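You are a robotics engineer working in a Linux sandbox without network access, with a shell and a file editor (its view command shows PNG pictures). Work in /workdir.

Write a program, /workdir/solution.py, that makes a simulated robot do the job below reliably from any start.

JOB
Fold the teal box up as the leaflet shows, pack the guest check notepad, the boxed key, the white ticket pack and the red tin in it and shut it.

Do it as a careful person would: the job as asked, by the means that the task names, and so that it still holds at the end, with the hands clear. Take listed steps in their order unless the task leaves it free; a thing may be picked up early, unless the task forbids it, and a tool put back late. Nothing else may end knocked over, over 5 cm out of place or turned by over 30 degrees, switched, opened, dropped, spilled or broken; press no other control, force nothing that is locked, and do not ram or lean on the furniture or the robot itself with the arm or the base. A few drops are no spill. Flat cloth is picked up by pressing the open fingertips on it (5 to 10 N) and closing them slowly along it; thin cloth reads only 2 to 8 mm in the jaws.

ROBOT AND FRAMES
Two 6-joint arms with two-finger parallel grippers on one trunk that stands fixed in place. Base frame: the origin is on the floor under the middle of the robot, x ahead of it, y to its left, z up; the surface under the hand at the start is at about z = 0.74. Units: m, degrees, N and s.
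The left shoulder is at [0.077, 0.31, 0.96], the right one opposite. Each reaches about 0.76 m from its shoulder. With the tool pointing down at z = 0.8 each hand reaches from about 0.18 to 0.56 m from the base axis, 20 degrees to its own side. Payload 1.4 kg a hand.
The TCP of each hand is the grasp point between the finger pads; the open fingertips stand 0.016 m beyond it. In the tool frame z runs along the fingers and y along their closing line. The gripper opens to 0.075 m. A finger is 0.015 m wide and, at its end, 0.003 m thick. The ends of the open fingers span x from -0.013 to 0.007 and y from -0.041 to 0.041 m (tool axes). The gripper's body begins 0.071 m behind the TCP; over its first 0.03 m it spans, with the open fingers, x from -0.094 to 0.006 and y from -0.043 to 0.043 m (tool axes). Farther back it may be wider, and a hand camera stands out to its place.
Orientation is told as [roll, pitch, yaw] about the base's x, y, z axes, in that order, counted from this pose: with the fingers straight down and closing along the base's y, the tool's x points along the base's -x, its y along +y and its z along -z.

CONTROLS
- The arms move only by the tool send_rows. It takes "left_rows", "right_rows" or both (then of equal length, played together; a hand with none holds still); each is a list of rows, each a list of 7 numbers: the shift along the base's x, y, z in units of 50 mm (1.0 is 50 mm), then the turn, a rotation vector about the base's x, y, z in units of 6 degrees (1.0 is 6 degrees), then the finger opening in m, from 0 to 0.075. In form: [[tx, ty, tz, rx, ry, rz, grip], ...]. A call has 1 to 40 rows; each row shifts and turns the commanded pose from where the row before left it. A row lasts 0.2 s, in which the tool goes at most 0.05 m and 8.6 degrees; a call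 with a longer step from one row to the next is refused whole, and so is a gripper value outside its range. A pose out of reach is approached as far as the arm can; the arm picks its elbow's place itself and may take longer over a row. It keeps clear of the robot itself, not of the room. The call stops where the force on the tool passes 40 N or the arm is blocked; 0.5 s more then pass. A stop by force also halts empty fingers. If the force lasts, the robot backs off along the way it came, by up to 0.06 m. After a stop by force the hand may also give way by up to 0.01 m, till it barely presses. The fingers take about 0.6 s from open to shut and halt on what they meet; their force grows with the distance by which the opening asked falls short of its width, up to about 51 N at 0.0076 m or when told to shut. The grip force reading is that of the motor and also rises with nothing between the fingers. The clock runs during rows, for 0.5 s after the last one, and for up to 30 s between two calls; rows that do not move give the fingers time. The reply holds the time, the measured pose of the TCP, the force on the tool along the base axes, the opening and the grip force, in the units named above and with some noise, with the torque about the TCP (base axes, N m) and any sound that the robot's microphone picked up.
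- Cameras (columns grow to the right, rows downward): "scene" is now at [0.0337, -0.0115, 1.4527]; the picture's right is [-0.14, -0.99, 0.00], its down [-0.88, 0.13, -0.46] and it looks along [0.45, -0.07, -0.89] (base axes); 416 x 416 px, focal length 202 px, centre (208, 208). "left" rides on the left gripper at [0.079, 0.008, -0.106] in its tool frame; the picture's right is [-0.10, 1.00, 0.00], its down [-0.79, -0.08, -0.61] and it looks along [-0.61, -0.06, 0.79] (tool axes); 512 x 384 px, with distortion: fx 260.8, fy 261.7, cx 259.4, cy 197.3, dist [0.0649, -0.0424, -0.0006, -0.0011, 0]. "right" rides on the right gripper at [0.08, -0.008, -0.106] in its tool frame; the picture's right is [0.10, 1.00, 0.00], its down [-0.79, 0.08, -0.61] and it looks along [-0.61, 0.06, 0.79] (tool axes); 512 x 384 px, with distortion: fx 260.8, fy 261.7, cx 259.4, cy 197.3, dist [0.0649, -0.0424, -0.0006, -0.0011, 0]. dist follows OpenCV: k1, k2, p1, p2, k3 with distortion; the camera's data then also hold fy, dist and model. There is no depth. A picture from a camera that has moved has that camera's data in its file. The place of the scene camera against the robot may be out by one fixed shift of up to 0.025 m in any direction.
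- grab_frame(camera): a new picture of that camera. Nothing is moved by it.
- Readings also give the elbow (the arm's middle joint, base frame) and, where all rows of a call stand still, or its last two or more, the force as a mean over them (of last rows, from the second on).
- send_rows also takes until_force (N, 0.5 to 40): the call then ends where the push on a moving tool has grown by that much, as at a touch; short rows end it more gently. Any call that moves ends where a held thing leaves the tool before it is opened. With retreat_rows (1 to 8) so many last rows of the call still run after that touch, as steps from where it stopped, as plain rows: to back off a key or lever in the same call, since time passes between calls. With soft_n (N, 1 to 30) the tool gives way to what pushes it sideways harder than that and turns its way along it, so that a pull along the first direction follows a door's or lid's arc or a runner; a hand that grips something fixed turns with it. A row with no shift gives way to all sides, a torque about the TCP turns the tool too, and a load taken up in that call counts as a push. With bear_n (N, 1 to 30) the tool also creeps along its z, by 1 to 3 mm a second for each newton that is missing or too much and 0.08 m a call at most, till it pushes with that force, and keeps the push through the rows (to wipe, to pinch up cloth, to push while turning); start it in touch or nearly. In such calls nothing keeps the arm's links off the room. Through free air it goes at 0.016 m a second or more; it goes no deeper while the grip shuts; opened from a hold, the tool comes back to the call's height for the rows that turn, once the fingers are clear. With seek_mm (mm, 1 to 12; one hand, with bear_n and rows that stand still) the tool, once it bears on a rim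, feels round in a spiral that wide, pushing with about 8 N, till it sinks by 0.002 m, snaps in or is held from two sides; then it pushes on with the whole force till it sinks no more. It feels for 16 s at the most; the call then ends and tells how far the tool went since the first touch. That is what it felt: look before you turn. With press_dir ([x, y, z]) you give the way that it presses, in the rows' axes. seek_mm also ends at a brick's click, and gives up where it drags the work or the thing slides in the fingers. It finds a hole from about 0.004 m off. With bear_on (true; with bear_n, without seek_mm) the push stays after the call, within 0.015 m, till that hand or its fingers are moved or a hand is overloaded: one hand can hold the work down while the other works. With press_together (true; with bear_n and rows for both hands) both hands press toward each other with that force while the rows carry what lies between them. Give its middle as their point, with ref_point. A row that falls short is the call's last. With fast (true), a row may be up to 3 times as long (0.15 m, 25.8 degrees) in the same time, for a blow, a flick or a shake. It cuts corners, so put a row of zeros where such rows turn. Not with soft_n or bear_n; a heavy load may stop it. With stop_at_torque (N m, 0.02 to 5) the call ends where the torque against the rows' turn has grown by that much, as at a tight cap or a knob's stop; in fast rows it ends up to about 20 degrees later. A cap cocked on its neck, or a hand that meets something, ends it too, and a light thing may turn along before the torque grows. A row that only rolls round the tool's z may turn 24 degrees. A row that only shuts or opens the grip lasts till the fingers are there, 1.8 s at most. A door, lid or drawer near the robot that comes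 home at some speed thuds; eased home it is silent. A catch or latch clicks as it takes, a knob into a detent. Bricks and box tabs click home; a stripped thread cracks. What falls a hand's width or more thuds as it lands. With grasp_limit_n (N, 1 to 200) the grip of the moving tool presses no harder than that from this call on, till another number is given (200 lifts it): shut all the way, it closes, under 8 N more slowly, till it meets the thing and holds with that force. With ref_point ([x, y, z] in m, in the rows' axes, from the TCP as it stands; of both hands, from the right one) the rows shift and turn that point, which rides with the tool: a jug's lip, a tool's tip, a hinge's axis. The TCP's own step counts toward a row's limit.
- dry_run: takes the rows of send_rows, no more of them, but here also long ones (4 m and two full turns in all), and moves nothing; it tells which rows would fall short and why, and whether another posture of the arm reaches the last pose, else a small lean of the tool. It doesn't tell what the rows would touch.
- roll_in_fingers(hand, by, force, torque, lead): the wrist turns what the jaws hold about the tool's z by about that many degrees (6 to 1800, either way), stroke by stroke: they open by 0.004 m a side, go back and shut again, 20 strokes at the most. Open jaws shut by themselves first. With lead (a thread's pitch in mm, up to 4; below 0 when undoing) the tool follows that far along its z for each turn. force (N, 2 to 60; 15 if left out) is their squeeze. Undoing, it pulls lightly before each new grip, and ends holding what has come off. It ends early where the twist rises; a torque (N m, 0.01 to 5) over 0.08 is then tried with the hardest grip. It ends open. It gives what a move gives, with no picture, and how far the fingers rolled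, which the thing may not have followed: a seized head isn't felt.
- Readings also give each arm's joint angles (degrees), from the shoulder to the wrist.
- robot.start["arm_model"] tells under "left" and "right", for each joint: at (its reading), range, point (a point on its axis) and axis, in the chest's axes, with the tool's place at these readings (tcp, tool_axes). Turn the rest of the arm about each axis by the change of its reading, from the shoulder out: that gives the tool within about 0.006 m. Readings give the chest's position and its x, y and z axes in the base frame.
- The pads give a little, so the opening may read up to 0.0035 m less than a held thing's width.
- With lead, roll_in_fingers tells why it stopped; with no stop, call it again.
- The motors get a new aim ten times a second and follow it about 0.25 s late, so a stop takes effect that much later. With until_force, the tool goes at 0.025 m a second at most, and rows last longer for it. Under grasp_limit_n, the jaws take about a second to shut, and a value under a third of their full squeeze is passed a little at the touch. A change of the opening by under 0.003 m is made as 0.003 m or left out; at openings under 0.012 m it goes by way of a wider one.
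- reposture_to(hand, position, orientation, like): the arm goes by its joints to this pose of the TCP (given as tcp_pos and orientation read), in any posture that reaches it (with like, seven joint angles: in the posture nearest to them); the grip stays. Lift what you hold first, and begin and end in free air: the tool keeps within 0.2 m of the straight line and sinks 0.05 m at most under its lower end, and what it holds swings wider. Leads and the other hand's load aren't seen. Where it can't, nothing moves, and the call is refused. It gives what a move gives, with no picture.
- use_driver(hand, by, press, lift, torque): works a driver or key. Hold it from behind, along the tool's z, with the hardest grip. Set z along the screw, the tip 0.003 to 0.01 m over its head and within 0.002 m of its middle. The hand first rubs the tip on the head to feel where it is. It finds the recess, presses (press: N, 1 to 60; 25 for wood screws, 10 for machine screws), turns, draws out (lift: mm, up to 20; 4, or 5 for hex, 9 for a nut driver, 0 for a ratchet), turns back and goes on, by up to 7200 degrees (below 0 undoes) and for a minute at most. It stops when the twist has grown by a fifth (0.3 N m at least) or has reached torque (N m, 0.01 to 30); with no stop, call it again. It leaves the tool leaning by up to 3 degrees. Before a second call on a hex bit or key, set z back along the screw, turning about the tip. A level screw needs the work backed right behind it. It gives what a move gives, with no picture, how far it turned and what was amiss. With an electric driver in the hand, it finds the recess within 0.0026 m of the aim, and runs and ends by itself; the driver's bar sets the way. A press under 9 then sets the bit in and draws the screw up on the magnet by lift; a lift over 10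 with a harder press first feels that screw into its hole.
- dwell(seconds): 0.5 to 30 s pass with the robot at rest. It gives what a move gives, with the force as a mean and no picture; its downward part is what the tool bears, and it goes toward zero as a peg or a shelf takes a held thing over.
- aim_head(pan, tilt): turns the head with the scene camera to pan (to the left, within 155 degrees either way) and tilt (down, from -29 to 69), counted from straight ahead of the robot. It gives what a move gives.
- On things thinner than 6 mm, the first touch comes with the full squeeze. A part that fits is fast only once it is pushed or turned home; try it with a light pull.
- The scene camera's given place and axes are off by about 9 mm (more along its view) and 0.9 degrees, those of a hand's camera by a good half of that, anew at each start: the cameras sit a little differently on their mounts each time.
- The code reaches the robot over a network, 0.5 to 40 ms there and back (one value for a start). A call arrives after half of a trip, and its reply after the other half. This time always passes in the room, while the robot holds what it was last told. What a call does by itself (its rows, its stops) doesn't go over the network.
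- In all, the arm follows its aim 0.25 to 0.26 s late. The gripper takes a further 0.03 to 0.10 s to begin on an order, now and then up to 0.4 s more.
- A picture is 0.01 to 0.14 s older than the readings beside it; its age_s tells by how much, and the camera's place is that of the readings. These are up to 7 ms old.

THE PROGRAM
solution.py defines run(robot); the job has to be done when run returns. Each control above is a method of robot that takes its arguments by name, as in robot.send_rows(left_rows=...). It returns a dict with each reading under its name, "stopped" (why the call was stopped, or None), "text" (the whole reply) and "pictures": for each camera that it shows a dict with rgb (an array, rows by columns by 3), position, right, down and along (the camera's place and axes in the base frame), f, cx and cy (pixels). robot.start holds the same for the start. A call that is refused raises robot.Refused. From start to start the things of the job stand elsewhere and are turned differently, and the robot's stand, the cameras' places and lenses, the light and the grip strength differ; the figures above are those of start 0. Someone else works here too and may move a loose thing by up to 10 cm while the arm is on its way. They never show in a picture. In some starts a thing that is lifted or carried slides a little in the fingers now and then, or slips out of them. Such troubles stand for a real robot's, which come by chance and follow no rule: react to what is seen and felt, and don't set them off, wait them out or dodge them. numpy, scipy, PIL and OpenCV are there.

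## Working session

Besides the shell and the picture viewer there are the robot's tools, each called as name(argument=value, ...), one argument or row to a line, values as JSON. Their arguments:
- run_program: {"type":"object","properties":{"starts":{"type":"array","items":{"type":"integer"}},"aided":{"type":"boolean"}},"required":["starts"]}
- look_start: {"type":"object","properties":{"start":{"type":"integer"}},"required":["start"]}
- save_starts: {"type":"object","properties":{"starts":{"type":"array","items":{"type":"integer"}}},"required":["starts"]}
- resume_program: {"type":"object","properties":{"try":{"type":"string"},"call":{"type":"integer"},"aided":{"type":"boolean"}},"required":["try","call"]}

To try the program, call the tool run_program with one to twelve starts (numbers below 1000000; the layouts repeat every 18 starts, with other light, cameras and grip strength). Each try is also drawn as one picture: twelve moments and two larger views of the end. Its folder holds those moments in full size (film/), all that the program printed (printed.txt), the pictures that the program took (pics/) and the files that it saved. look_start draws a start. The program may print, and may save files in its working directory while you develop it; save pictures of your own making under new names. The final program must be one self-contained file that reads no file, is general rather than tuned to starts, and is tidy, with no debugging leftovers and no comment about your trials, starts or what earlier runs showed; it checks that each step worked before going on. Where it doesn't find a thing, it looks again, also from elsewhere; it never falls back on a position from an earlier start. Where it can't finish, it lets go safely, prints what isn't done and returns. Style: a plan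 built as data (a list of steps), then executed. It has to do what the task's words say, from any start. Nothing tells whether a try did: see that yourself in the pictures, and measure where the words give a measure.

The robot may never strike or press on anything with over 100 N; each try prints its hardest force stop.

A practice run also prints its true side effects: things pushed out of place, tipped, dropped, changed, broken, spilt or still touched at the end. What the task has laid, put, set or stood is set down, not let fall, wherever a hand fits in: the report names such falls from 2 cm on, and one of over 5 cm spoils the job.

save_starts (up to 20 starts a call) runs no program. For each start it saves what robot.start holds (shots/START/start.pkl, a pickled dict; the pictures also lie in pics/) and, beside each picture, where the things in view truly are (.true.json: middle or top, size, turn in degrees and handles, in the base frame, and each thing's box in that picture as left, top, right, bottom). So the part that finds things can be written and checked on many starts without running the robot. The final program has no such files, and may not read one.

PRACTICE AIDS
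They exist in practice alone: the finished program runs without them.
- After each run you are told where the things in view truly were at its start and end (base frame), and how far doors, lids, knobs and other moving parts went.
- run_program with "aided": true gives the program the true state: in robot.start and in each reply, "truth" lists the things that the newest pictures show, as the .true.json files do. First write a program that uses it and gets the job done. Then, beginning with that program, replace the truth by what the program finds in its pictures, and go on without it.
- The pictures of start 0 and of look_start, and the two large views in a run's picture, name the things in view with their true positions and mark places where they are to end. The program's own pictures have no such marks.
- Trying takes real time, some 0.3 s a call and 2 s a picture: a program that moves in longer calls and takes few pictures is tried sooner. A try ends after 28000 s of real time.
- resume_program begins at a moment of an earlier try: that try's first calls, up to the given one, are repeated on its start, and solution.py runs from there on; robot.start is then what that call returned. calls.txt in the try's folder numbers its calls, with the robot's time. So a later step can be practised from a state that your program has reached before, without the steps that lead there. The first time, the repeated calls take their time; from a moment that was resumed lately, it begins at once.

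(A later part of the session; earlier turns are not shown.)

```bash
cd /workdir && cat src/fold.py
```

```text
SIDES = ('side-', 'side+')
EARS = ('front ear+', 'back ear+', 'back ear-', 'front ear-')
HEEL = np.array([-.06, 0, -.055])

# For each kind of panel: where along its crease it may be taken, and how far the hand leans over with it.
# The flap is left well short of square, since its spring against the front wall is what keeps the lid shut.
FOLDS = {'side': ((0, -.02, .02), 32), 'inner': ((0, -.015, .015, -.034, .034), 0),
         'wing': ((.215, .205, .225), 32), 'flap': ((0, .02, -.02, .04), 16)}
SWEEP = np.linspace((2, .064), (38, .037), 9)
SQUEEZE = (.031, .026, .021, .017, .013, .009)
PINCHED = .017
PRESS = 21
EAR_BEND = 153

# How the front wall stands after it was pulled up, after the inner wall was rolled but did not hold, and when it is locked.
RAISED = {'front': 50, 'top': 2, 'inner': 46}
SPRUNG = {'front': 51, 'top': 22, 'inner': 68}, {'front': 53, 'top': 46, 'inner': 64}
LOCKED = {'front': 90, 'top': 88, 'inner': 92, 'front ear-': 90, 'front ear+': 90, 'side-': 89, 'side+': 89}


def set_after(bend):
    """The angle that a crease springs back to after it was held bent that far."""
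    return .635 * bend - 6.3


def panel_ways(box, name, pry_lean=30, also=lambda s: []):
    places, lean = FOLDS[name.rstrip('+-')]
    others = rim_points(box, [n for n in NAMES if name not in carried_by(n)], .012)
    for along, slant, flip in itertools.product(places, (0, -15, 15, -30, 30), (1, -1)):
        s = Stance(box, name, along, slant, flip)
        wide = [s.pose(-2, (.025, 0)), s.pose(pry_lean, (-.01, 0), -OPEN / 2), s.pose(0, (.025, .07))]
        narrow = [s.pose(lean, polar(.035, 90 + lean)), s.pose(0, (0, .11))]
        if lean > 20:
            wide.append(s.pose(0, s.pin, -OPEN / 2))
            narrow.append(s.pose(SWEEP[-1][0], s.pin, -PINCHED / 2))
        room = min(clear_of(others, wide, OPEN), clear_of(others, narrow, .018))
        yield Way(s, 'right', wide + narrow + also(s), abs(slant) / 3 + 30 * abs(along - places[0]), room,
                  [s.point((-.002, 0)), s.point((.063, 0))], PRESS)


def hover(job, s):
    job.rig.travel({'right': s.pose(0, (.025, .07))}, grip={'right': OPEN}, height=TABLE + .14, rest=2)
    job.observe('right')
    s.anchor(job.box)


def take_stance(job, name, ways):
    """Hovers over a panel, with the box laid anew if it lies badly for that."""
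    for _ in range(3):
        if max(job.merit(way)[0] for way in ways(job.box)) < -50:
            arrange(job, ways(job.box))
        before = job.box.T
        way = job.best(ways(job.box), f'the {name}')
        hover(job, way.how)
        if job.merit(way, (job.box.T @ inv(before))[None])[0] > -50:
            return way.how
    raise Failed(f'the box does not stay where a hand gets at the {name}')


def plant(job, s, x, gap, lean):
    """Brings the inner fingertip to just over the card at a place. Gives the place that has to be aimed at for that."""
    aim = x
    for _ in range(3):
        job.right([s.pose(lean, (aim, .012), -gap / 2)], gap)
        job.right([s.pose(lean, (aim, .003), -gap / 2)], step=.006, rest=1)
        miss = s.tip(job.rig, -gap / 2)[0] - x
        if abs(miss) < .003:
            break
        aim -= .8 * miss
    return aim


def check_footing(job, s, lean=0):
    rig = job.rig
    if abs(s.tip(rig, -rig.gap('right') / 2)[1] - CARD) > .008 or abs(s.lean(rig) - lean) > 5:
        raise Failed(f'the fingertips found no level footing at the {s.name}')


def pry(job, s, most):
    """Bends a flat panel up a little: one fingertip holds the card down, the other lifts the panel by its cut edge.
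    Tells how far the hand leant with the edge still on the fingertip."""
    rig, inside = job.rig, .014
    wide = min(OPEN, s.length + inside + .008)
    aim = plant(job, s, -inside, wide, -1.5)
    job.right([s.pressing(force, -1.5, (aim, CARD / 2), -wide / 2, (0, -s.flip * wide / 4, TIP)) for force in (3, 16)], step=.025, rest=1)
    trace(job, s, 'planted')
    check_footing(job, s)
    job.right(gap=0, grasp_limit_n=8, rest=3)
    gap, held, lag = rig.gap('right'), 0, 0
    place, text = (s.tip(rig, -gap / 2)[0], CARD / 2), ''
    stages = [[0, 2], [4], [8, 12], [16, 20, 24], *np.array_split(np.arange(27, most + 1, 3), most // 20)]
    for leans, limit in zip(stages, (9, 10, 12, 11, 10, 11)):
        job.right([s.pressing(PRESS, lean + lag, place, -gap / 2) for lean in leans], grasp_limit_n=limit, turn=8.4)
        text += f" | {s.lean(rig):.0f} {s.tip(rig, -rig.gap('right') / 2)[0] * 1000:.0f} {rig.gap('right') * 1000:.0f} {rig.reply['right_grip_force']:.0f} {rig.force('right')[2]:.0f}"
        if rig.gap('right') < s.length - .012 or rig.reply['stopped']:
            break
        if rig.gap('right') > s.length - .009 and rig.reply['right_grip_force'] > 3:
            held = s.lean(rig)
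        lag = np.clip(lag + .5 * (leans[-1] - s.lean(rig)), 0, 4)
    trace(job, s, 'pry' + text, True)
    lean, place = s.lean(rig), (s.tip(rig, -rig.gap('right') / 2)[0], CARD / 2)
    easing = [s.pressing(force, share * lean, place, -OPEN / 2) for force, share in ((10, .8), (5, .6), (2, .4), (0, .2))]
    job.right(easing + [s.pose(0, (place[0], z), -OPEN / 2) for z in (.01, .06)], OPEN, rest=1)
    return held


def climb(job, s):
    """Shuts the jaws on a panel that stands up a little, rising with it till it is upright between them."""
    start = job.box.angles[s.name]
    depth = s.length * np.sin(np.radians(min(start + 2, 22))) + .001
    stages = [(gap, np.degrees(np.arctan2(depth, gap))) for gap in (s.length - .008, .036, .028, .021, .015, .009, 0)]
    path, gaps = zip(*[(s.pressing(6 * (start < 30), 0, polar(s.length, angle) - (0, depth), gap / 2), gap)
                       for gap, angle in stages if angle > min(start, 85) - 8])
    if start < 30:
        aim = plant(job, s, -.010, OPEN, -1)
        job.right([s.pressing(5, -1, (aim, CARD / 2), -OPEN / 2)], step=.008, rest=1)
        check_footing(job, s)
    else:
        out, up = polar(s.length, start)
        job.right([s.pose(0, (out / 2, z)) for z in (.07, up - depth)], out + .028, step=.02, rest=1)
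    job.right(path[:1] * 4, gaps[0] + np.linspace(.0105, 0, 4), grasp_limit_n=200, rest=2)
    job.right(path[1:] or path, gaps[1:] or gaps, rest=1)
    for limit in (45, 200):
        job.right(gap=0, grasp_limit_n=limit)
    trace(job, s, 'climbed', True)
    return job.holds_card() and s.tip(job.rig)[1] > s.length / 2


def take_panel(job, name, ways, pry_lean=30):
    """Ends with the panel upright between the jaws, and gives the hand's stance."""
    for _ in range(12):
        s = take_stance(job, name, ways)
        if job.box.angles[name] < 10:
            job.expect({}, {name: 15}, {name: 32}, {name: 50})
            if pry(job, s, pry_lean) > pry_lean - 9:
                job.expect({name: 13}, {name: 30})
        elif climb(job, s):
            return s
        else:
            job.right([s.pose(0, (.025, .06))], OPEN, rest=2)
            job.expect({name: 5}, {name: 35}, {name: 55})
    raise Failed(f'the fingers did not get hold of the {name}')


def bend(job, s, lean, seconds, result):
    """Leans over with the panel in the jaws, holds it there a while, and lets it spring back to the result."""
    x, radius = s.tip(job.rig)
    s.K = s.K @ frame(None, [x, 0, 0])
    job.expect({s.name: result}, {s.name: result - 25}, {s.name: 15})
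    job.right([s.pressing(6, tilt, polar(radius, 90 + tilt)) for tilt in np.linspace(0, lean, 6)[1:]], rest=2)
    job.rig.call('dwell', seconds=seconds)
    if job.holds_card() and s.lean(job.rig) > lean - 8:
        job.expect({})
    trace(job, s, 'held', True)
    job.right([s.pose(tilt, polar(radius, 90 + tilt)) for tilt in np.linspace(lean, 0, 5)[1:]])
    job.right([s.pose(0, polar(radius, angle)) for angle in (86, 80)], .03, rest=1)
    job.right([s.pose(0, (.01, .08))], rest=2)


def overbend(job, s):
    """One fingertip pins the card down while the other sweeps the panel over, so far that it springs back to square.
    Tells whether the panel was felt to come to its stop."""
    rig, (leans, gaps) = job.rig, SWEEP.T
    job.right([s.pose(0, (-.03, up), -OPEN / 2) for up in (.07, .028)], OPEN, step=.025)
    pin = np.array([plant(job, s, s.pin[0], gaps[0], leans[0]), CARD / 2])
    job.right([s.pressing(force, leans[0], pin, -gaps[0] / 2) for force in (3, 18)], step=.02, rest=1)
    trace(job, s, 'pinned')
    check_footing(job, s, leans[0])
    path = [s.pressing(PRESS, lean, pin, -gap / 2) for lean, gap in SWEEP]
    steady, met = job.right(path, gaps, rest=1, grasp_limit_n=200), False
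    for gap in SQUEEZE:
        if steady and not met:
            steady = job.right([s.pressing(PRESS, leans[-1], pin, -PINCHED / 2)], gap, rest=1)
            met = rig.reply['right_grip_force'] > 1.8 and rig.call('dwell', seconds=1)['right_grip_force'] > 1.3
    if steady:
        rig.call('dwell', seconds=10)
        trace(job, s, 'swept', True)
        job.right(path[::-2], gaps[::-2], turn=8.4)
    job.right([s.pose(0, pin + (0, up), -gaps[0] / 2) for up in (.003, .01, .09)], gaps[0], step=.025, rest=2)
    return steady and met


def fold_panel(job, name):
    """Folds up a side, a wing or the flap."""
    def ways(box):
        return panel_ways(box, name)

    _, lean = FOLDS[name.rstrip('+-')]
    bent = set_after(90 + lean)
    wanted = bent if name == 'flap' else 87 if name in SIDES else 92
    if job.box.angles[name] >= wanted - 10 and not job.doubts:
        return
    arrange(job, ways(job.box))
    job.rig.park('left')
    if job.box.angles[name] < 50:
        bend(job, take_panel(job, name, ways), lean, 8 if wanted == bent else 1, bent)
    for _ in range(4):
        s = take_stance(job, name, ways)
        if job.box.angles[name] >= wanted - 10:
            return
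        if job.box.angles[name] < 50:
            break
        job.expect({name: 76})
        if overbend(job, s):
            job.expect({name: wanted}, {name: 64})
    raise Failed(f'the {name} did not stay up')


def fold_side(job, count):
    """Folds up the side that is easier to get at, unless that many are up. The first is the handle by which the box is slid."""
    order = sorted(SIDES, key=lambda n: -job.box.angles[n] - max(job.merit(way)[0] for way in panel_ways(job.box, n)))
    fold_panel(job, order[count - 1])


def loosen_inner_wall(job):
    """Bends the inner wall up a little while no ears stand in the hand's way."""
    def ways(box):
        return panel_ways(box, 'inner', 39)

    if job.box.angles['inner'] < 28:
        arrange(job, ways(job.box))
        bend(job, take_panel(job, 'inner', ways, 39), 0, 2, 44)
        job.observe('right')
    if job.box.angles['inner'] < 28:
        raise Failed('the inner wall did not stay up')


def hold_ways(box):
    """The left hand's fingertips on the far end of the blank, clear of the right arm at the back ears."""
    stands = list(itertools.product((-.03, .03), (.26, .30), (30, 40, 20), (-90, -60, 60, 90)))
    points = apply(box.T, np.array([(x, y, CARD) for x, y, _, _ in stands]))
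    poses = [tip_pose(leaning('left', point, pitch, 0, spin), point) for point, (_, _, pitch, spin) in zip(points, stands)]
    rooms = arms_apart(poses, [T for name in ('back ear-', 'back ear+') for way in ear_ways(box, name)[::2] for T in way.poses])
    for (x, _, pitch, spin), point, T, room in zip(stands, points, poses, rooms):
        yield Way(T, 'left', [T], abs(pitch - 30) / 10 + abs(abs(spin) - 90) / 30 + (x > 0) + max(35 - room, 0) / 3, rests=[point], force=18)


def hold_down(job):
    """The left hand pins the lid to the table, unless it does so already."""
    rig = job.rig
    if rig.pose('left')[2, 3] > TABLE + .03 or rig.force('left')[2] < 8:
        T = job.choose(hold_ways(job.box), 'the lid')
        rig.travel({'left': shifted(T, .015 * EZ)}, grip={'left': 0}, height=TABLE + .10)
        rig.move({'left': [T]}, step=.006)
        rig.move({'left': [loaded('left', T, -18 * EZ)]}, step=.02, rest=1)


def ear_pose(box, name, angle, flip):
    K = crease_frame(box.bent({PANELS[name][0]: 89}), name, np.sign(PANELS[name][3][0, 0]) * (HX + .033))
    out, top = K[:3, :3] @ rot(EY, -angle) @ EX, K[:3, 1] * np.sign(K[2, 1])
    return tip_pose(axes(-top, flip * out), K[:3, 3] + out * (.035 + .004 * flip))


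def raised(T, lean):
    """The right hand lifted off a pose, and leaning back toward its shoulder so as to reach that far."""
    axis = np.cross(unit((T[:3, 3] - joint_lines('right')[0][0]) * (1, 1, 0)), EZ)
    return shifted(about(axis, apply(T, TIP * EZ), lean) @ T, .06 * EZ)


def ear_ways(box, name):
    ways = []
    for flip, lean in itertools.product((1, -1), (0, 12)):
        poses = [ear_pose(box, name, angle, flip) for angle in (0, 45, 90, EAR_BEND)]
        ways.append(Way((flip, lean), 'right', poses + [raised(T, lean) for T in poses[::2]], lean / 8))
    return ways


def fold_ear(job, name):
    """An ear has to spring back no farther than square, or it jams on the wall that comes up against it."""
    rig, wanted = job.rig, set_after(EAR_BEND)
    flip, lean = job.choose(ear_ways(job.box, name), f'the {name}')
    start = job.box.angles[name]

    def poses(*angles):
        return [ear_pose(job.box, name, angle, flip) for angle in angles]

    rig.travel({'right': raised(*poses(start), lean)}, grip={'right': .045}, height=TABLE + .10, rest=2)
    job.observe('right')
    job.right([raised(*poses(start), lean), *poses(start)], step=.03, rest=1)
    job.right(gap=0, grasp_limit_n=200, rest=2)
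    if not job.holds_card():
        raise Failed(f'the {name} is not between the fingers')
    job.expect({name: wanted}, {name: 45}, {name: 10})
    job.right(poses(*np.linspace(start, EAR_BEND, 20)[1:]), turn=8.4, rest=1)
    rig.call('dwell', seconds=8)
    if not job.holds_card():
        raise Failed(f'the {name} slipped out of the fingers')
    job.expect({})
    trace(job, Stance(job.box, 'side' + name[-1], 0, 0, 1), name, True)
    job.right(poses(*np.linspace(EAR_BEND, wanted, 9)[1:]), turn=8.4, rest=1)
    job.right(gap=.025, rest=1)
    job.right([raised(*poses(wanted), lean)])


def fold_ears(job):
    ears = [name for name in EARS if job.box.angles[name] < 60]
    arrange(job, hold_ways(job.box), *(ear_ways(job.box, name) for name in ears))
    hold_down(job)
    for name in ears:
        fold_ear(job, name)


def on_inner(front, inner, radius):
    """The place that far up the inner wall, with both walls' angles counted from the table."""
    return polar(WALL + .0044, front) + polar(radius, inner)


def raise_ways(box):
    def upright(s):
        return [Stance(box, 'front', s.along, s.slant, s.flip).pose(55, on_inner(88, 145, .038))]

    return panel_ways(box, 'inner', 0, upright)


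def raise_front(job):
    """Pulls the front wall upright by the inner wall; both spring back half way."""
    s = job.choose(raise_ways(job.box), 'the inner wall')
    hover(job, s)
    if not climb(job, s):
        raise Failed('the fingers did not get hold of the inner wall')
    radius = s.tip(job.rig)[1]
    s = Stance(job.box, 'front', s.along, s.slant, s.flip)
    job.expect(RAISED, {'front': 20}, {'front': 0})
    way = [(5, 92), (15, 100), (30, 112), (45, 124), (60, 134), (75, 141), (88, 145)]
    job.right([s.pressing(polar(-3, f) + polar(f / 70, f + 90), w - 90, on_inner(f, w, radius)) for f, w in way], rest=2)
    job.rig.call('dwell', seconds=4)
    trace(job, s, 'raised', True)
    job.right([s.pose(w - 90, on_inner(f, w, radius)) for f, w in ((70, 122), (50, 100))])
    job.right(gap=.025, rest=1)
    job.right([s.pose(10, on_inner(50, 100, .075)), s.pose(0, (.03, .15))], rest=2)
    job.observe('right')
    if job.box.angles['front'] < 28:
        raise Failed('the front wall did not come up')


def ridge_stance(box, flip):
    """The jaws astride the front wall, so slanted that the heel of the hand comes down on its ridge."""
    return Stance(box, 'front', .05 * flip, 25 * flip, flip)


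def ridge_ways(box):
    return [Way(flip, 'right', [ridge_stance(box, flip).pose(0, (0, z)) for z in (0, .09)], flip > 0) for flip in (1, -1)]


def roll_ways(box):
    for way in ridge_ways(box):
        s = Stance(box, 'front', .01 * way.how, 0, way.how)
        yield Way(s, 'right', [*way.poses, s.pose(-35, (.07, .09)), s.pose(-45, (-.015, .06)), s.pose(0, (0, .02))], way.cost)


def roll_inner(job, s):
    """Pushes the front wall up against the ears and wipes the inner wall over them, till the double wall is between the jaws."""
    front, inner, gap = job.box.angles['front'], sum(job.box.angles[n] for n in ('front', 'top', 'inner')), .045

    def pushing(share, clear):
        f, w = front + share * (88 - front), inner + share * (148 - inner)
        return s.pose(-35, on_inner(f, w, .030) + polar(clear, w - 90), -gap / 2)

    job.rig.travel({'right': shifted(pushing(0, .018), .02 * EZ)}, grip={'right': gap})
    job.right([pushing(0, .018)], step=.025)
    job.right([pushing(share, .004) for share in np.linspace(0, 1, 5)], step=.012, rest=1)
    trace(job, s, 'up', True)
    for angle, radius, force in ((160, .033, 1), (180, .036, 2), (200, .039, 3), (220, .042, 5), (235, .044, 6), (250, .045, 6), (260, .046, 5), (270, .047, 4)):
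        tip = np.array([-.002, WALL + .003]) + polar(radius, angle) + polar(.002, angle - 90)
        lean, place, gap = s.spanning(tip, (.003, min(.046, tip[1])))
        job.right([s.pressing(force, lean, place)], gap if angle < 270 else 0, step=.01, rest=1, grasp_limit_n=200)
    trace(job, s, 'rolled', True)
    if not job.holds_card(.003, .010) or s.tip(job.rig)[1] > .046:
        raise Failed('the inner wall did not roll over the ears')


def press_ridge(job, s, x, inward, force, lean=0, height=.018):
    place = np.array([x, .058]) - polar(.058 - height, 90 + lean)
    job.right([s.pressing((-inward, -force), lean, place, spot=HEEL)], step=.01, turn=5, rest=2)
    trace(job, s, f'heel {force}', True)


def press_home(job, s, x):
    """Squeezes the double wall lightly and presses it down with the heel of the hand, so that its tabs go into the floor."""
    press_ridge(job, s, x, 0, 0, 0, .022)
    for limit in (12, 8):
        job.right(gap=0, grasp_limit_n=limit, rest=2)
    for inward, down in ((0, 8), (0, 15), (0, 28), (6, 30)):
        press_ridge(job, s, x, inward, down)
    job.right(gap=0, grasp_limit_n=200, rest=2)
    job.right([s.pose(0, (x, .03))], .02, rest=2)


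def leave_front(job, s):
    job.right([s.pose(0, (-.002, z)) for z in (.045, .06, .09)], OPEN, step=.02, rest=2)
    job.observe('right')


def lock_inner(job, s):
    """Flattens the ridge with the heel of the hand and presses the wall home, till its tabs have clicked."""
    rig = job.rig
    x, clicks = s.tip(rig)[0], rig.clicks
    job.right([s.pose(0, (x, .028))], .020, rest=1)
    s = ridge_stance(job.box, s.flip)
    press_ridge(job, s, x + .002, 0, 0, -3, .03)
    for force in (25, 28, 30):
        press_ridge(job, s, x + .002, 0, 12, -3)
        press_ridge(job, s, x + .002, 6, force, -3)
        press_home(job, s, x)
        if rig.clicks >= clicks + 2:
            job.expect(LOCKED, *SPRUNG)
            break
    leave_front(job, s)


def fold_front(job):
    """Front wall up, inner wall rolled over the ears and clicked into the floor."""
    if job.doubts:
        s = ridge_stance(job.box, job.choose(ridge_ways(job.box), 'the front wall'))
        job.rig.travel({'right': s.pose(0, (-.002, .10))}, grip={'right': OPEN}, height=TABLE + .14, rest=2)
        job.observe('right')
    if job.box.angles['front'] > 80:
        return
    flat = job.box.angles['front'] < 28
    arrange(job, hold_ways(job.box), roll_ways(job.box), *[raise_ways(job.box)] * flat)
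    hold_down(job)
    if flat:
        raise_front(job)
    s = job.choose(roll_ways(job.box), 'the front wall')
    job.expect({}, *SPRUNG, RAISED, LOCKED)
    roll_inner(job, s)
    lock_inner(job, s)
    if job.box.angles['front'] < 80:
        raise Failed('the inner wall did not click home')


def tipped(box, angle):
    return box.T @ about(-EX, (0, HY, CARD / 2), angle) @ inv(box.T)


def tip_ways(box):
    lid = rim_points(box, ('lid', 'flap', 'wing-', 'wing+'))
    for slant, flip, most in itertools.product((0, -15, 15), (1, -1), (85, 75)):
        s = Stance(box, 'front', 0, slant, flip)
        T = s.pose(0, (-.002, .032))
        poses = [tipped(box, angle) @ T for angle in np.linspace(0, most, 5)]
        after = [shifted(T, .06 * EZ), ridge_stance(box, flip).pose(0, (0, 0))]
        yield Way((s, most), 'right', poses + after, (85 - most) / 3 + abs(slant) / 5, clear_of(lid, poses, .006),
                  [apply(box.T, (x, HY, 0)) for x in (-.05, .05)])


def fold_back(job):
    """Creases the back wall by tipping the tray over toward the lid, which the table holds back."""
    rig = job.rig
    if job.box.angles['back'] > 18:
        return
    arrange(job, tip_ways(job.box))
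    s, most = job.choose(tip_ways(job.box), 'the front wall')
    rig.travel({'right': s.pose(0, (-.002, .09))}, grip={'right': .035}, height=TABLE + .12, rest=1)
    job.observe('right')
    s.anchor(job.box)
    job.right([s.pose(0, (-.002, z)) for z in (.09, .032)], step=.03, rest=1)
    job.right(gap=0, grasp_limit_n=200, rest=2)
    if not job.holds_card(.003, .009):
        raise Failed('the front wall is not between the fingers')
    T = rig.pose('right')
    path = [tipped(job.box, angle) @ T for angle in np.linspace(0, most, 13)]
    job.expect({'back': .55 * most - 14}, {'back': 0})
    for k in range(1, 13, 3):
        job.right([loaded('right', P, -1.5 * EZ) for P in path[k:k + 3]], step=.02, rest=1)
        trace(job, s, 'tipping', True)
    rig.call('dwell', seconds=10)
    trace(job, s, 'tipped', True)
    job.right(path[-2::-1], step=.02, rest=1)
    trace(job, s, 'back', True)
    x = s.tip(rig)[0]
    job.right(gap=.015, rest=2)
    s = ridge_stance(job.box, s.flip)
    press_ridge(job, s, x, 0, 0, 0, .032)
    press_home(job, s, x)
    leave_front(job, s)
    if job.box.angles['back'] < 18:
        raise Failed('the back wall did not come up')
```

```bash
cd /workdir && cat src/job.py src/plan.py src/dev.py
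```

```text
HERE = np.eye(4)[None]
SPAN = {'side': WALL, 'front': WALL, 'inner': INNER_Y - INNER_END, 'wing': WING_X - LID_X, 'flap': FLAP_END - LID_END}


def crease_frame(box, name, along=0.0):
    """Axes on a crease: x the way its panel points when flat, y along the crease, z off the panel it hangs on."""
    parent, point, axis, _ = PANELS[name]
    return box.frames[parent] @ frame(np.column_stack([np.cross(EZ, axis), -axis, EZ]), point + along * np.abs(axis))


def polar(radius, degrees):
    return radius * np.array([np.cos(np.radians(degrees)), np.sin(np.radians(degrees))])


class Stance:
    """The right hand over a crease, its jaws closing across it. Places are (outward, up) from the crease;
    side tells how far outward of the jaws' middle the fingertip lies that is meant."""

    def __init__(self, box, name, along, slant, flip):
        self.name, self.along, self.slant, self.flip = name, along, slant, flip
        self.length = SPAN[name.rstrip('+-')]
        self.pin = np.array([-.75 * self.length, CARD / 2])
        self.anchor(box)

    def anchor(self, box):
        self.K = crease_frame(box, self.name, self.along)

    def point(self, place):
        return apply(self.K, [place[0], 0, place[1]])

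    def pose(self, lean, place, side=0.0):
        R = self.K[:3, :3] @ rot(EY, -lean) @ rot(EX, self.slant) @ axes(-EZ, self.flip * EY)
        return tip_pose(R, self.point(place), self.flip * side)

    def pressing(self, force, lean, place, side=0.0, spot=None):
        outward, up = (0, -force) if np.isscalar(force) else force
        spot = (0, self.flip * side, TIP) if spot is None else spot
        return loaded('right', self.pose(lean, place, side), self.K[:3, :3] @ [outward, 0, up], spot)

    def spanning(self, inner, outer):
        """Lean, place and opening that put the two fingertips at these places."""
        apart = np.subtract(outer, inner)
        return np.degrees(np.arctan2(apart[1], apart[0])), inner + apart / 2, min(np.linalg.norm(apart), OPEN)

    def tip(self, rig, side=0.0):
        return apply(inv(self.K) @ rig.pose('right'), [0, self.flip * side, TIP])[::2]

    def lean(self, rig):
        return self.spanning(self.tip(rig), self.tip(rig, .01))[0]


class Way:
    """One way of doing something: the hand, the poses that decide it, how awkward it is, how far the hand keeps off
    the card, the points that it presses on, of which the first has to have the table under it, and how hard it presses."""

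    def __init__(self, how, hand, poses, cost=0.0, room=np.inf, rests=(), force=0.0):
        self.how, self.hand, self.cost, self.room, self.force = how, hand, cost, room, force
        self.poses, self.rests = np.array(poses), np.array(rests)


class Job:
    """The robot, and what it knows of the box and the things."""

    def __init__(self, robot):
        self.rig = Rig(robot)
        self.box, self.doubts, self.views = None, (), []
        self.mats, self.things, self.missed, self.dragged = {}, {}, {}, []

    def right(self, path=(), gap=None, **options):
        """A move of the right hand alone."""
        return self.rig.move({'right': path} if len(path) else {}, None if gap is None else {'right': gap}, **options)

    def holds_card(self, least=.0005, most=.004):
        return least < self.rig.gap('right') < most

    def expect(self, angles, *doubts):
        """Notes how the creases should stand after what comes next, and how they may stand instead."""
        self.box, self.doubts = self.box.bent(angles), doubts

    def shift_box(self, T):
        """Notes a new place of the box, and so of what is in it."""
        move = T @ inv(self.box.T)
        self.things = {name: move @ place if inside(self.box, place) else place for name, place in self.things.items()}
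        self.box = self.box.at(T)

    def observe(self, *cameras):
        """Finds the box again from the head and from these hands, and settles the doubts about its creases.
        If it is not as expected, it is sought farther off, and then with every crease in doubt."""
        views = self.views = [self.rig.look(camera) for camera in ('scene', *cameras)]
        for turn, span in ((12, .05), (45, .15)):
            loose = set().union(*self.doubts)
            box, share, best = self.best_fit([self.box.bent(angles) for angles in ({}, *self.doubts)], loose, turn, span)
            if share > .42:
                break
        else:
            for name in NAMES[1:]:
                box = gauged(views, box, name, np.arange(0, 100, 6), 8)
            loose = {name for name in NAMES[1:] if abs(box.angles[name] - self.box.angles[name]) > 8}
            box, share, best = self.best_fit([box], loose, 12, .05)
            if share < .42:
                raise Failed('the box does not look as it should')
        seen = {n: box.angles[n] for n in loose if best or abs(box.angles[n] - self.box.angles[n]) > 8}
        if cameras:
            self.doubts = ()
        elif seen:
            self.doubts = (*self.doubts, {n: self.box.angles[n] for n in seen})
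        self.box = self.box.bent(seen)
        self.shift_box(level(*box.T[:2, 3], yaw_of(box.T)))

    def best_fit(self, states, loose, turn, span):
        """Fits each state of the box to the last pictures. Gives the best fit, the share of its edges that was met, and its number."""
        sigma = {n: 8 if n in loose else 3 if abs(angle) > 3 else .5 for n, angle in self.box.angles.items()}

        def fitted(start):
            return fit_box(self.views, start, (.015, .015, .0015, .4, .4, 5), sigma, (20, 14, 10, 7, 5, 4, 3, 3))[:2]

        outlined = [place_by_outline(self.views[0], state, range(-turn, turn + 1, 3), span)[0] for state in states]
        found = [max(fitted(state), fitted(other), key=lambda fit: fit[1]) for state, other in zip(states, outlined)]
        near = max(found, key=lambda fit: fit[1])[0]
        fits = [max(fit, fitted(state.at(near.T)), key=lambda fit: fit[1]) for state, fit in zip(states, found)]
        best = int(np.argmax([evidence(self.views, box) + 10 * (k == 0) for k, (box, _) in enumerate(fits)]))
        note('observe', self, [view.camera for view in self.views[1:]], fits, best)
        return *fits[best], best

    def merit(self, way, moves=HERE):
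        """How good a way is after each of these moves of what it works on. It is far below zero where it cannot be done."""
        poses = moves[:, None] @ way.poses
        room, cost = np.minimum(self.rig.room(way.hand, poses, 2.2 * way.force).min(1), way.room), way.cost
        if len(way.rests):
            rests = apply_all(moves, way.rests)
            inset = 1000 * self.rig.table.inset(rests)
            room, cost = np.minimum(room, inset[:, 0]), cost + 4 * (inset.min(1) < 0) + 8 * (self.off_things(rests).min(1) < .02)
        stretch = np.maximum(60 - inverse(way.hand, poses)[..., 2].min(1), 0)
        return np.minimum(room, 12) - cost - stretch / 5 - 100 * (room < 0)

    def best(self, ways, what):
        way = max(ways, key=lambda way: self.merit(way)[0], default=None)
        note('choose', self, what, way)
        if way is None or self.merit(way)[0] < -50:
            raise Failed(f'no hand gets at {what}')
        return way

    def choose(self, ways, what):
        return self.best(ways, what).how

    def places(self, yaws):
        """Places for the box on the free part of the table."""
        front = self.rig.table.front
        places = np.array([level(x, y, yaw) for x in np.arange(front + .06, front + .28, .015)
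                           for y in np.arange(-.46, -.15, .02) for yaw in yaws])
        return places[self.lying_room(places) > 0]

    def rims_at(self, places):
        return apply_all(places @ inv(self.box.T), rim_points(self.box)[::3])

    def lying_room(self, places):
        """By how many millimetres the box would keep off the obstacles at these places, and far enough on the table.
        With its lid in the air it rests on the back of its floor alone, which then may hardly jut over the edge."""
        table, jut = self.rig.table, .04 if self.box.angles['back'] < 10 else .01
        floor = apply_all(places @ inv(self.box.T), self.box.corners('floor'))
        return 1000 * np.min([table.clearance(self.rims_at(places)).min(1) - .008, table.inset(floor).min(1) + jut, self.off_beam(places)], 0)

    def off_beam(self, places):
        """How far what stands up of the box would keep from the beam that carries the arms."""
        rims = self.rims_at(places)
        return np.where(rims[..., 2] > TABLE + .025, rims[..., 0] - BEAM[:, 0].max() - .015, 1).min(1)

    def loose_things(self):
        """The things that are not in the box."""
        return {name: T for name, T in self.things.items() if not inside(self.box, T)}

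    def off_things(self, points):
        """How far points keep from the loose things."""
        table = self.rig.table
        return table.read(table.distance([footprint(name, T) for name, T in self.loose_things().items()]), points)


def slide_path(start, goal):
    """The box's places on a straight slide. It turns so that its lid never points away from the robot."""
    first, last = ((yaw_of(T) + 80) % 360 - 80 for T in (start, goal))
    count = int(max(abs(last - first) / 8, np.linalg.norm(goal[:3, 3] - start[:3, 3]) / .03)) + 2
    return np.array([level(x, y, yaw) for x, y, yaw in np.linspace([*start[:2, 3], first], [*goal[:2, 3], last], count)])


def handle_ways(box):
    for name, slant, flip in itertools.product(('side-', 'side+'), (0, 15, -15), (1, -1)):
        if box.angles[name] > 60:
            s = Stance(box, name, 0, slant, flip)
            yield Way(s, 'right', [s.pose(0, (0, .03)), s.pose(0, (0, .11))], abs(slant) / 5)


def slide(job, goal):
    """Takes the box by a side wall and slides it to a place, or as far toward it as one grip allows."""
    rig, path = job.rig, slide_path(job.box.T, goal)
    rig.park('left')
    clear_away(job, path)
    moves = path @ inv(job.box.T)
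    merits = {way: np.minimum.accumulate(job.merit(way, moves)) for way in handle_ways(job.box)}
    count = max((np.sum(merit > -50) for merit in merits.values()), default=0)
    if count < 2:
        return nudge(job, (goal - job.box.T)[:3, 3])
    way = max(merits, key=lambda way: merits[way][count - 1])
    note('slide', job, way, path[count - 1])
    rig.travel({'right': way.poses[1]}, grip={'right': .056}, height=TABLE + .19, rest=1)
    job.observe('right')
    way.how.anchor(job.box)
    job.right([way.how.pose(0, (0, .03))], step=.025, rest=1)
    job.right(gap=0, grasp_limit_n=200, rest=2)
    if not job.holds_card():
        raise Failed('the side wall is not between the fingers')
    job.right(moves[1:count] @ way.poses[0], step=.015, turn=4, rest=2)
    job.shift_box(path[count - 1])
    rig.make_up('right', moves[count - 1] @ way.poses[0])
    job.right(gap=.035, rest=1)
    job.right([moves[count - 1] @ way.poses[1]], rest=2)
    job.observe('right')


def nudge(job, shift):
    """Shifts a box that has no wall to take it by, with the fingertips pressed on its floor."""
    rig, ways = job.rig, []
    for x, y, spin in itertools.product((0, -.04, .04, -.07, .07), (0, -.04, .04), (0, 90, -90)):
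        point = apply(job.box.T, [x, y, CARD])
        T = tip_pose(leaning('right', point, 0, 0, spin), point)
        ways.append(Way(T, 'right', [T, shifted(T, shift), shifted(T, .07 * EZ)], 50 * np.hypot(x, y),
                        clear_of(rim_points(job.box, above=.008), [T], .03), [point], 12))
    T = job.choose(ways, 'the box to shift it')
    note('nudge', job, shift)
    rig.travel({'right': shifted(T, .015 * EZ)}, grip={'right': .03})
    job.right([T], step=.006)
    job.right([loaded('right', T, -9 * EZ)], step=.015, rest=1)
    job.right([loaded('right', shifted(T, share * shift), 4 * unit(shift) - 9 * EZ) for share in np.linspace(0, 1, 6)], step=.012, rest=2)
    job.shift_box(shifted(job.box.T, (rig.pose('right') - T)[:3, 3] * (1, 1, 0)))
    job.right([shifted(rig.pose('right'), z * EZ) for z in (0, .07)], rest=1)
    job.observe('right')


def arrange(job, *needs, aside=0):
    """Sees to it that the box lies where each need, a list of ways, can be met well, with no thing in the way.
    Aside tells how much it counts that the box leaves the table between the arms free."""
    origin, needs = inv(job.box.T), [[way for way in need if way.room > 0] for need in needs]
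    if not all(needs):
        raise Failed('the card leaves the hand no room')

    def worth(places):
        merit = np.min([np.max([job.merit(way, places @ origin) for way in need], 0) for need in needs], 0)
        rims = job.rims_at(places)
        hindrance = 5 * (job.off_things(rims).min(1) < .015) + aside * np.maximum(rims[..., 1].max(1) + .15, 0)
        return np.minimum(merit, 9) + np.clip(job.lying_room(places), -20, 15) / 5 - hindrance - 50 * (job.off_beam(places) < -.01)

    has_handle = any(handle_ways(job.box))
    if worth(job.box.T[None]) < (9 if has_handle else -5):
        places = job.places(range(-30, 46, 5) if has_handle else [yaw_of(job.box.T)])
        worths = worth(places)
        for least in (2.5, 5, 7, 9, 12):
            moves = inv(job.box.T) @ places
            effort = 8 * np.linalg.norm(moves[:, :2, 3], axis=1) + np.arccos(np.clip(moves[:, 0, 0], -1, 1))
            gains = worths - worth(job.box.T[None]) - effort
            note('arrange', job, worth(job.box.T[None]), worths, gains, places)
            if gains.max(initial=0) < least:
                break
            slide(job, places[gains.argmax()])
    clear_away(job, [job.box.T])


def turn_lid_left(job):
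    """A box that lies with its lid to the right is first turned crosswise, with the lid toward the robot."""
    for _ in range(3):
        if abs(yaw_of(job.box.T)) < 105:
            return
        places = job.places([90])
        rooms = [min(job.lying_room(slide_path(job.box.T, place)[2:]).min(), 15) for place in places]
        inset = job.rig.table.inset(places[:, :3, 3])
        slide(job, places[np.argmax(rooms - 100 * abs(inset - .14) - 40 * abs(places[:, 1, 3] + .28))])
    raise Failed('the box would not turn round')


def survey(job):
    """Calibrates on the flat box and maps the table."""
    job.box, views = calibrate(job.rig)
    job.mats = {camera: mat_colour(views[camera], job.box) for camera in views}
    job.rig.table = Table(views['scene'][-1], job.mats['scene'], job.box, {})


def find_things(job):
    """Finds the things, and maps the table again without them."""
    rig = job.rig
    for name in SLOTS:
        locate(job, name)
    rig.park(*HANDS)
    rig.aim_head(*HEAD_POSES[0])
    rig.table = Table(rig.look('scene'), job.mats['scene'], job.box, job.things)


def let_go(job):
    """Opens the hands where they are, draws them back from the work and parks them."""
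    rig = job.rig
    for hand in ('right', 'left'):
        if rig.pose(hand)[2, 3] < TABLE + .17:
            rig.move({hand: [rig.pose(hand)]}, grip={hand: min(rig.gap(hand) + .02, OPEN)}, rest=2)
            back = rig.pose(hand) @ frame(None, -.03 * EZ)
            rig.move({hand: [back, shifted(back, .04 * EZ)]}, step=.02)
        try:
            rig.park(hand)
        except Failed:
            rig.call('reposture_to', hand=hand, position=rig.park_pose(hand)[:3, 3].tolist(), orientation=[0, 0, 30 * SIDE[hand]])
            rig.aim[hand] = rig.read_pose(hand)


PLAN = [('find the box', survey, ()),
        ('find the things', find_things, ()),
        ('fold up one side', fold_side, (1,)),
        ('turn the box so that its lid is on the left', turn_lid_left, ()),
        ('fold up the other side', fold_side, (2,)),
        ('loosen the inner wall', loosen_inner_wall, ()),
        ('turn in the ears', fold_ears, ()),
        ('fold up the front wall and roll the inner wall over the ears', fold_front, ()),
        ('fold up the first wing', fold_panel, ('wing-',)),
        ('fold up the second wing', fold_panel, ('wing+',)),
        ('fold up the flap', fold_panel, ('flap',)),
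        ('fold up the back wall', fold_back, ()),
        ('lay the box ready', lay_ready, ()),
        *((f'pack the {name}', pack, (name,)) for name in SLOTS),
        ('shut the lid', shut, ())]
ATTEMPTS = 4


def carry_out(job, step, arguments):
    """Does a step. After a failure the hands let go, the box is looked at anew and the step is tried again."""
    for attempt in range(ATTEMPTS):
        try:
            if attempt:
                let_go(job)
            if attempt and job.mats:
                job.observe()
            return step(job, *arguments)
        except Failed as failure:
            note('failed', job, failure)
            if attempt == ATTEMPTS - 1:
                raise


def run(robot):
    job = Job(robot)
    for k, (_, step, arguments) in enumerate(PLAN):
        try:
            carry_out(job, step, arguments)
        except Failed as failure:
            print(f'Stopped: {failure}. Not done: ' + '; '.join(what for what, _, _ in PLAN[k:]) + '.')
            with contextlib.suppress(Failed):
                let_go(job)
            return
    print('The box is folded, packed and shut.')


import pickle, time, traceback, sys, copy, base64
LOG, TRUE, STATE = [], {}, dict(step=0, shift=np.eye(4), grip={})
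OUT = open('dev.txt', 'w')
np.set_printoptions(precision=3, suppress=True, linewidth=200)
TN = {'front': 'front wall', 'top': 'wall top', 'inner': 'inner wall', 'back': 'back wall', 'lid': 'lid', 'flap': 'lid flap'}
for _n, _w in (('-', 'left'), ('+', 'right')):
    TN.update({'side' + _n: _w + ' side', 'wing' + _n: _w + ' lid wing', 'front ear' + _n: _w + ' front ear', 'back ear' + _n: _w + ' back ear'})
_call = Rig.call
LOOKING = True
JOB = None


def say(*a):
    print(f'#{len(LOG)}', *a, file=OUT, flush=True)


def snapshot():
    job = JOB
    if LOG and job:
        rig = job.rig
        LOG[-1]['after'] = dict(bases=dict(rig.bases), offsets=dict(rig.offsets), mounts=dict(rig.mounts), aim=copy.deepcopy(rig.aim), grip={**rig.grip, **STATE['grip']}, true=dict(TRUE),
                                box=job.box and (job.box.T, dict(job.box.angles)), doubts=job.doubts, mats=job.mats, things=dict(job.things),
                                table=rig.table and dict(vars(rig.table)), head=rig.head, step=STATE['step'], shift=STATE['shift'])


def restore(job, a):
    rig = job.rig
    rig.offsets, rig.mounts, rig.aim, rig.grip, rig.head = a['offsets'], a['mounts'], dict(a['aim']), dict(a['grip']), a['head']
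    rig.bases = a.get('bases', rig.bases)
    job.box, job.doubts, job.mats, job.things = a['box'] and Box(*a['box']), a['doubts'], a['mats'], dict(a['things'])
    if a['table']:
        rig.table = Table.__new__(Table)
        vars(rig.table).update(a['table'])
        rig.table.cells = grid(frame(None, Table.CORNER), *(np.arange(n) * Table.CELL for n in Table.SHAPE))
    TRUE.update(a['true'])
    STATE.update(step=a['step'], shift=a['shift'])


def _logged(self, control, **kw):
    snapshot()
    try:
        r = _call(self, control, **kw)
    except Failed as e:
        say('  !! refused', str(e)[:250])
        raise
    for h in HANDS:
        if h + '_rows' in kw and control == 'send_rows':
            STATE['grip'][h] = kw[h + '_rows'][-1][6]
    rec = {k: v for k, v in r.items() if k not in ('pictures', 'truth', 'arm_model')}
    if control == 'grab_frame':
        for t in r.get('truth') or []:
            TRUE[t['name']] = t
        rec.update(pictures={kw['camera']: r['pictures'][kw['camera']]}, true=dict(TRUE))
    f, stack = sys._getframe(1), []
    while f and len(stack) < 8:
        stack.append(f.f_code.co_name)
        f = f.f_back
    rec.update(control=control, args=kw, bases=dict(self.bases), offsets=dict(self.offsets), mounts=dict(self.mounts), stack=stack)
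    LOG.append(rec)
    if control == 'send_rows' and (r['stopped'] or 'out of reach' in r['text']):
        say('  ! stop', [s for s in stack if s not in ('send', 'move', 'right')][:3], (r['stopped'] or '')[:110], [l[:150] for l in r['text'].split('\n') if 'reach' in l or 'meet' in l])
    if r.get('heard'):
        say('  heard', r['heard'])
    return r


Rig.call = _logged


def true_box():
    b = TRUE.get('teal box')
    return b and Box(frame(rot(EZ, b['yaw']), [*b['centre'][:2], TABLE]), {n: TRUE.get('teal box ' + t, {}).get('now', 0.0) for n, t in TN.items()})


def true_thing(name):
    t = TRUE.get(name)
    return t and frame(rot(EZ, t['yaw'] + 90 * (t['size'][1] > t['size'][0])), [*t['centre'][:2], t['centre'][2] - THICK / 2])


def where(T):
    return f'({T[0, 3]:.3f},{T[1, 3]:.3f},{yaw_of(T):.0f})'


def told(job, way):
    how = way.how.how if isinstance(way.how, Way) else way.how[0] if isinstance(way.how, tuple) else way.how
    text = f'{how.name} along {how.along:.3f} slant {how.slant} flip {how.flip}' if isinstance(how, Stance) else how if np.isscalar(how) else ''
    return f'{way.hand} {text} cost {way.cost:.1f} room {min(way.room, 99):.0f}'


def note(kind, job, *a):
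    if kind == 'observe':
        cameras, fits, best = a
        box, t, text = fits[best][0], true_box(), ''
        if t:
            e = untwist(inv(STATE['shift'] @ t.T) @ box.T) * [1000, 1000, 1000, 57.3, 57.3, 57.3]
            text = f'err {e[[0, 1, 5]].round().astype(int)} '
        loose = set().union(*job.doubts)
        text += ' '.join(f'{n}:{job.box.angles[n]:.0f}>{box.angles[n]:.0f}' + (f'/{t.angles[n]:.0f}' if t else '') for n in box.angles
                         if n in loose or abs((t or box).angles[n] - job.box.angles[n]) > 7)
        say('  see', *cameras, where(box.T), 'shares', [round(float(s), 2) for _, s in fits], [round(evidence(job.views, b)) for b, _ in fits] if len(fits) > 1 else '', text)
    elif kind == 'choose':
        say(' choose', a[0], a[1] and f'{told(job, a[1])} merit {job.merit(a[1])[0]:.1f}')
    elif kind == 'slide':
        say(' slide', told(job, a[0]), where(job.box.T), '->', where(a[1]))
    elif kind == 'arrange':
        now, worths, gains, places = a
        if not len(places):
            return say(' arrange: no places')
        say(' arrange', sys._getframe(2).f_code.co_name, where(job.box.T), f'worth {now[0]:.1f} best {worths.max():.1f}', where(places[gains.argmax()]), f'gain {gains.max():.1f}')
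    elif kind == 'spot':
        name, view, finds = a
        t = true_thing(name)
        say('  spot', name, view.camera, *(f'{where(T)} {s:.2f}' for T, s in finds), '' if t is None or STATE['shift'] is None else f'true {where(STATE["shift"] @ t)} z {t[2, 3]:.3f}')
    elif kind == 'carry':
        say(' carry', a[0], told(job, a[2]), f'merit {a[1]:.1f}', where(job.things[a[0]]), '->', where(a[3]))
    elif kind == 'nudge':
        say(' nudge', a[0], where(job.box.T))
    elif kind == 'failed':
        say('FAILED', a[0])
        print('failed', len(LOG), a[0])
    else:
        say(' ', kind, *a)


def trace(job, s, tag, look=False):
    rig = job.rig
    g = rig.gap('right')
    tips = np.r_[s.tip(rig, -g / 2), s.tip(rig, g / 2)] * 1000
    F = s.K[:3, :3].T @ rig.force('right')
    text = f"   {s.name} {tag} {tips.round().astype(int)} lean {s.lean(rig):.1f} gap {g * 1000:.1f} {rig.reply['right_grip_force']} F {F.round().astype(int)} {rig.torque('right') @ s.K[:3, 1]:.2f} "
    if look and LOOKING and TRUE:
        rig.call('grab_frame', camera='right')
        t = true_box()
        text += ' '.join(f'{n}:{a:.0f}' for n, a in t.angles.items() if abs(a - job.box.angles[n]) > 4) + ' ' + where(t.T if STATE['shift'] is None else STATE['shift'] @ t.T)
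    say(text)


def steps(job, first=None, last=None):
    for k in range(STATE['step'] if first is None else first, len(PLAN) if last is None else last + 1):
        what, step, arguments = PLAN[k]
        STATE['step'] = k
        say(f'STEP {k} {what}', f"t={job.rig.reply['clock']:.0f}")
        carry_out(job, step, arguments)
    print('done', len(LOG))


def main(job):
    steps(job)


def run(robot):
    global JOB
    job = JOB = Job(robot)
    if RESUME:
        import zlib
        r = pickle.loads(zlib.decompress(base64.b64decode(RESUME)))
        restore(job, r)
        LOG.extend({'control': 'none', 'text': ''} for _ in range(r['n']))
    try:
        main(job)
    except Failed as e:
        print('STOPPED in step', STATE['step'], e)
        say('STOPPED', e)
    except Exception:
        print(traceback.format_exc(limit=-3))
        say(traceback.format_exc())
    finally:
        snapshot()
        say('END', f"t={job.rig.reply['clock']:.0f}", job.rig.reply.get('stops so far'))
        pickle.dump(LOG, open('log.pkl', 'wb'))
```

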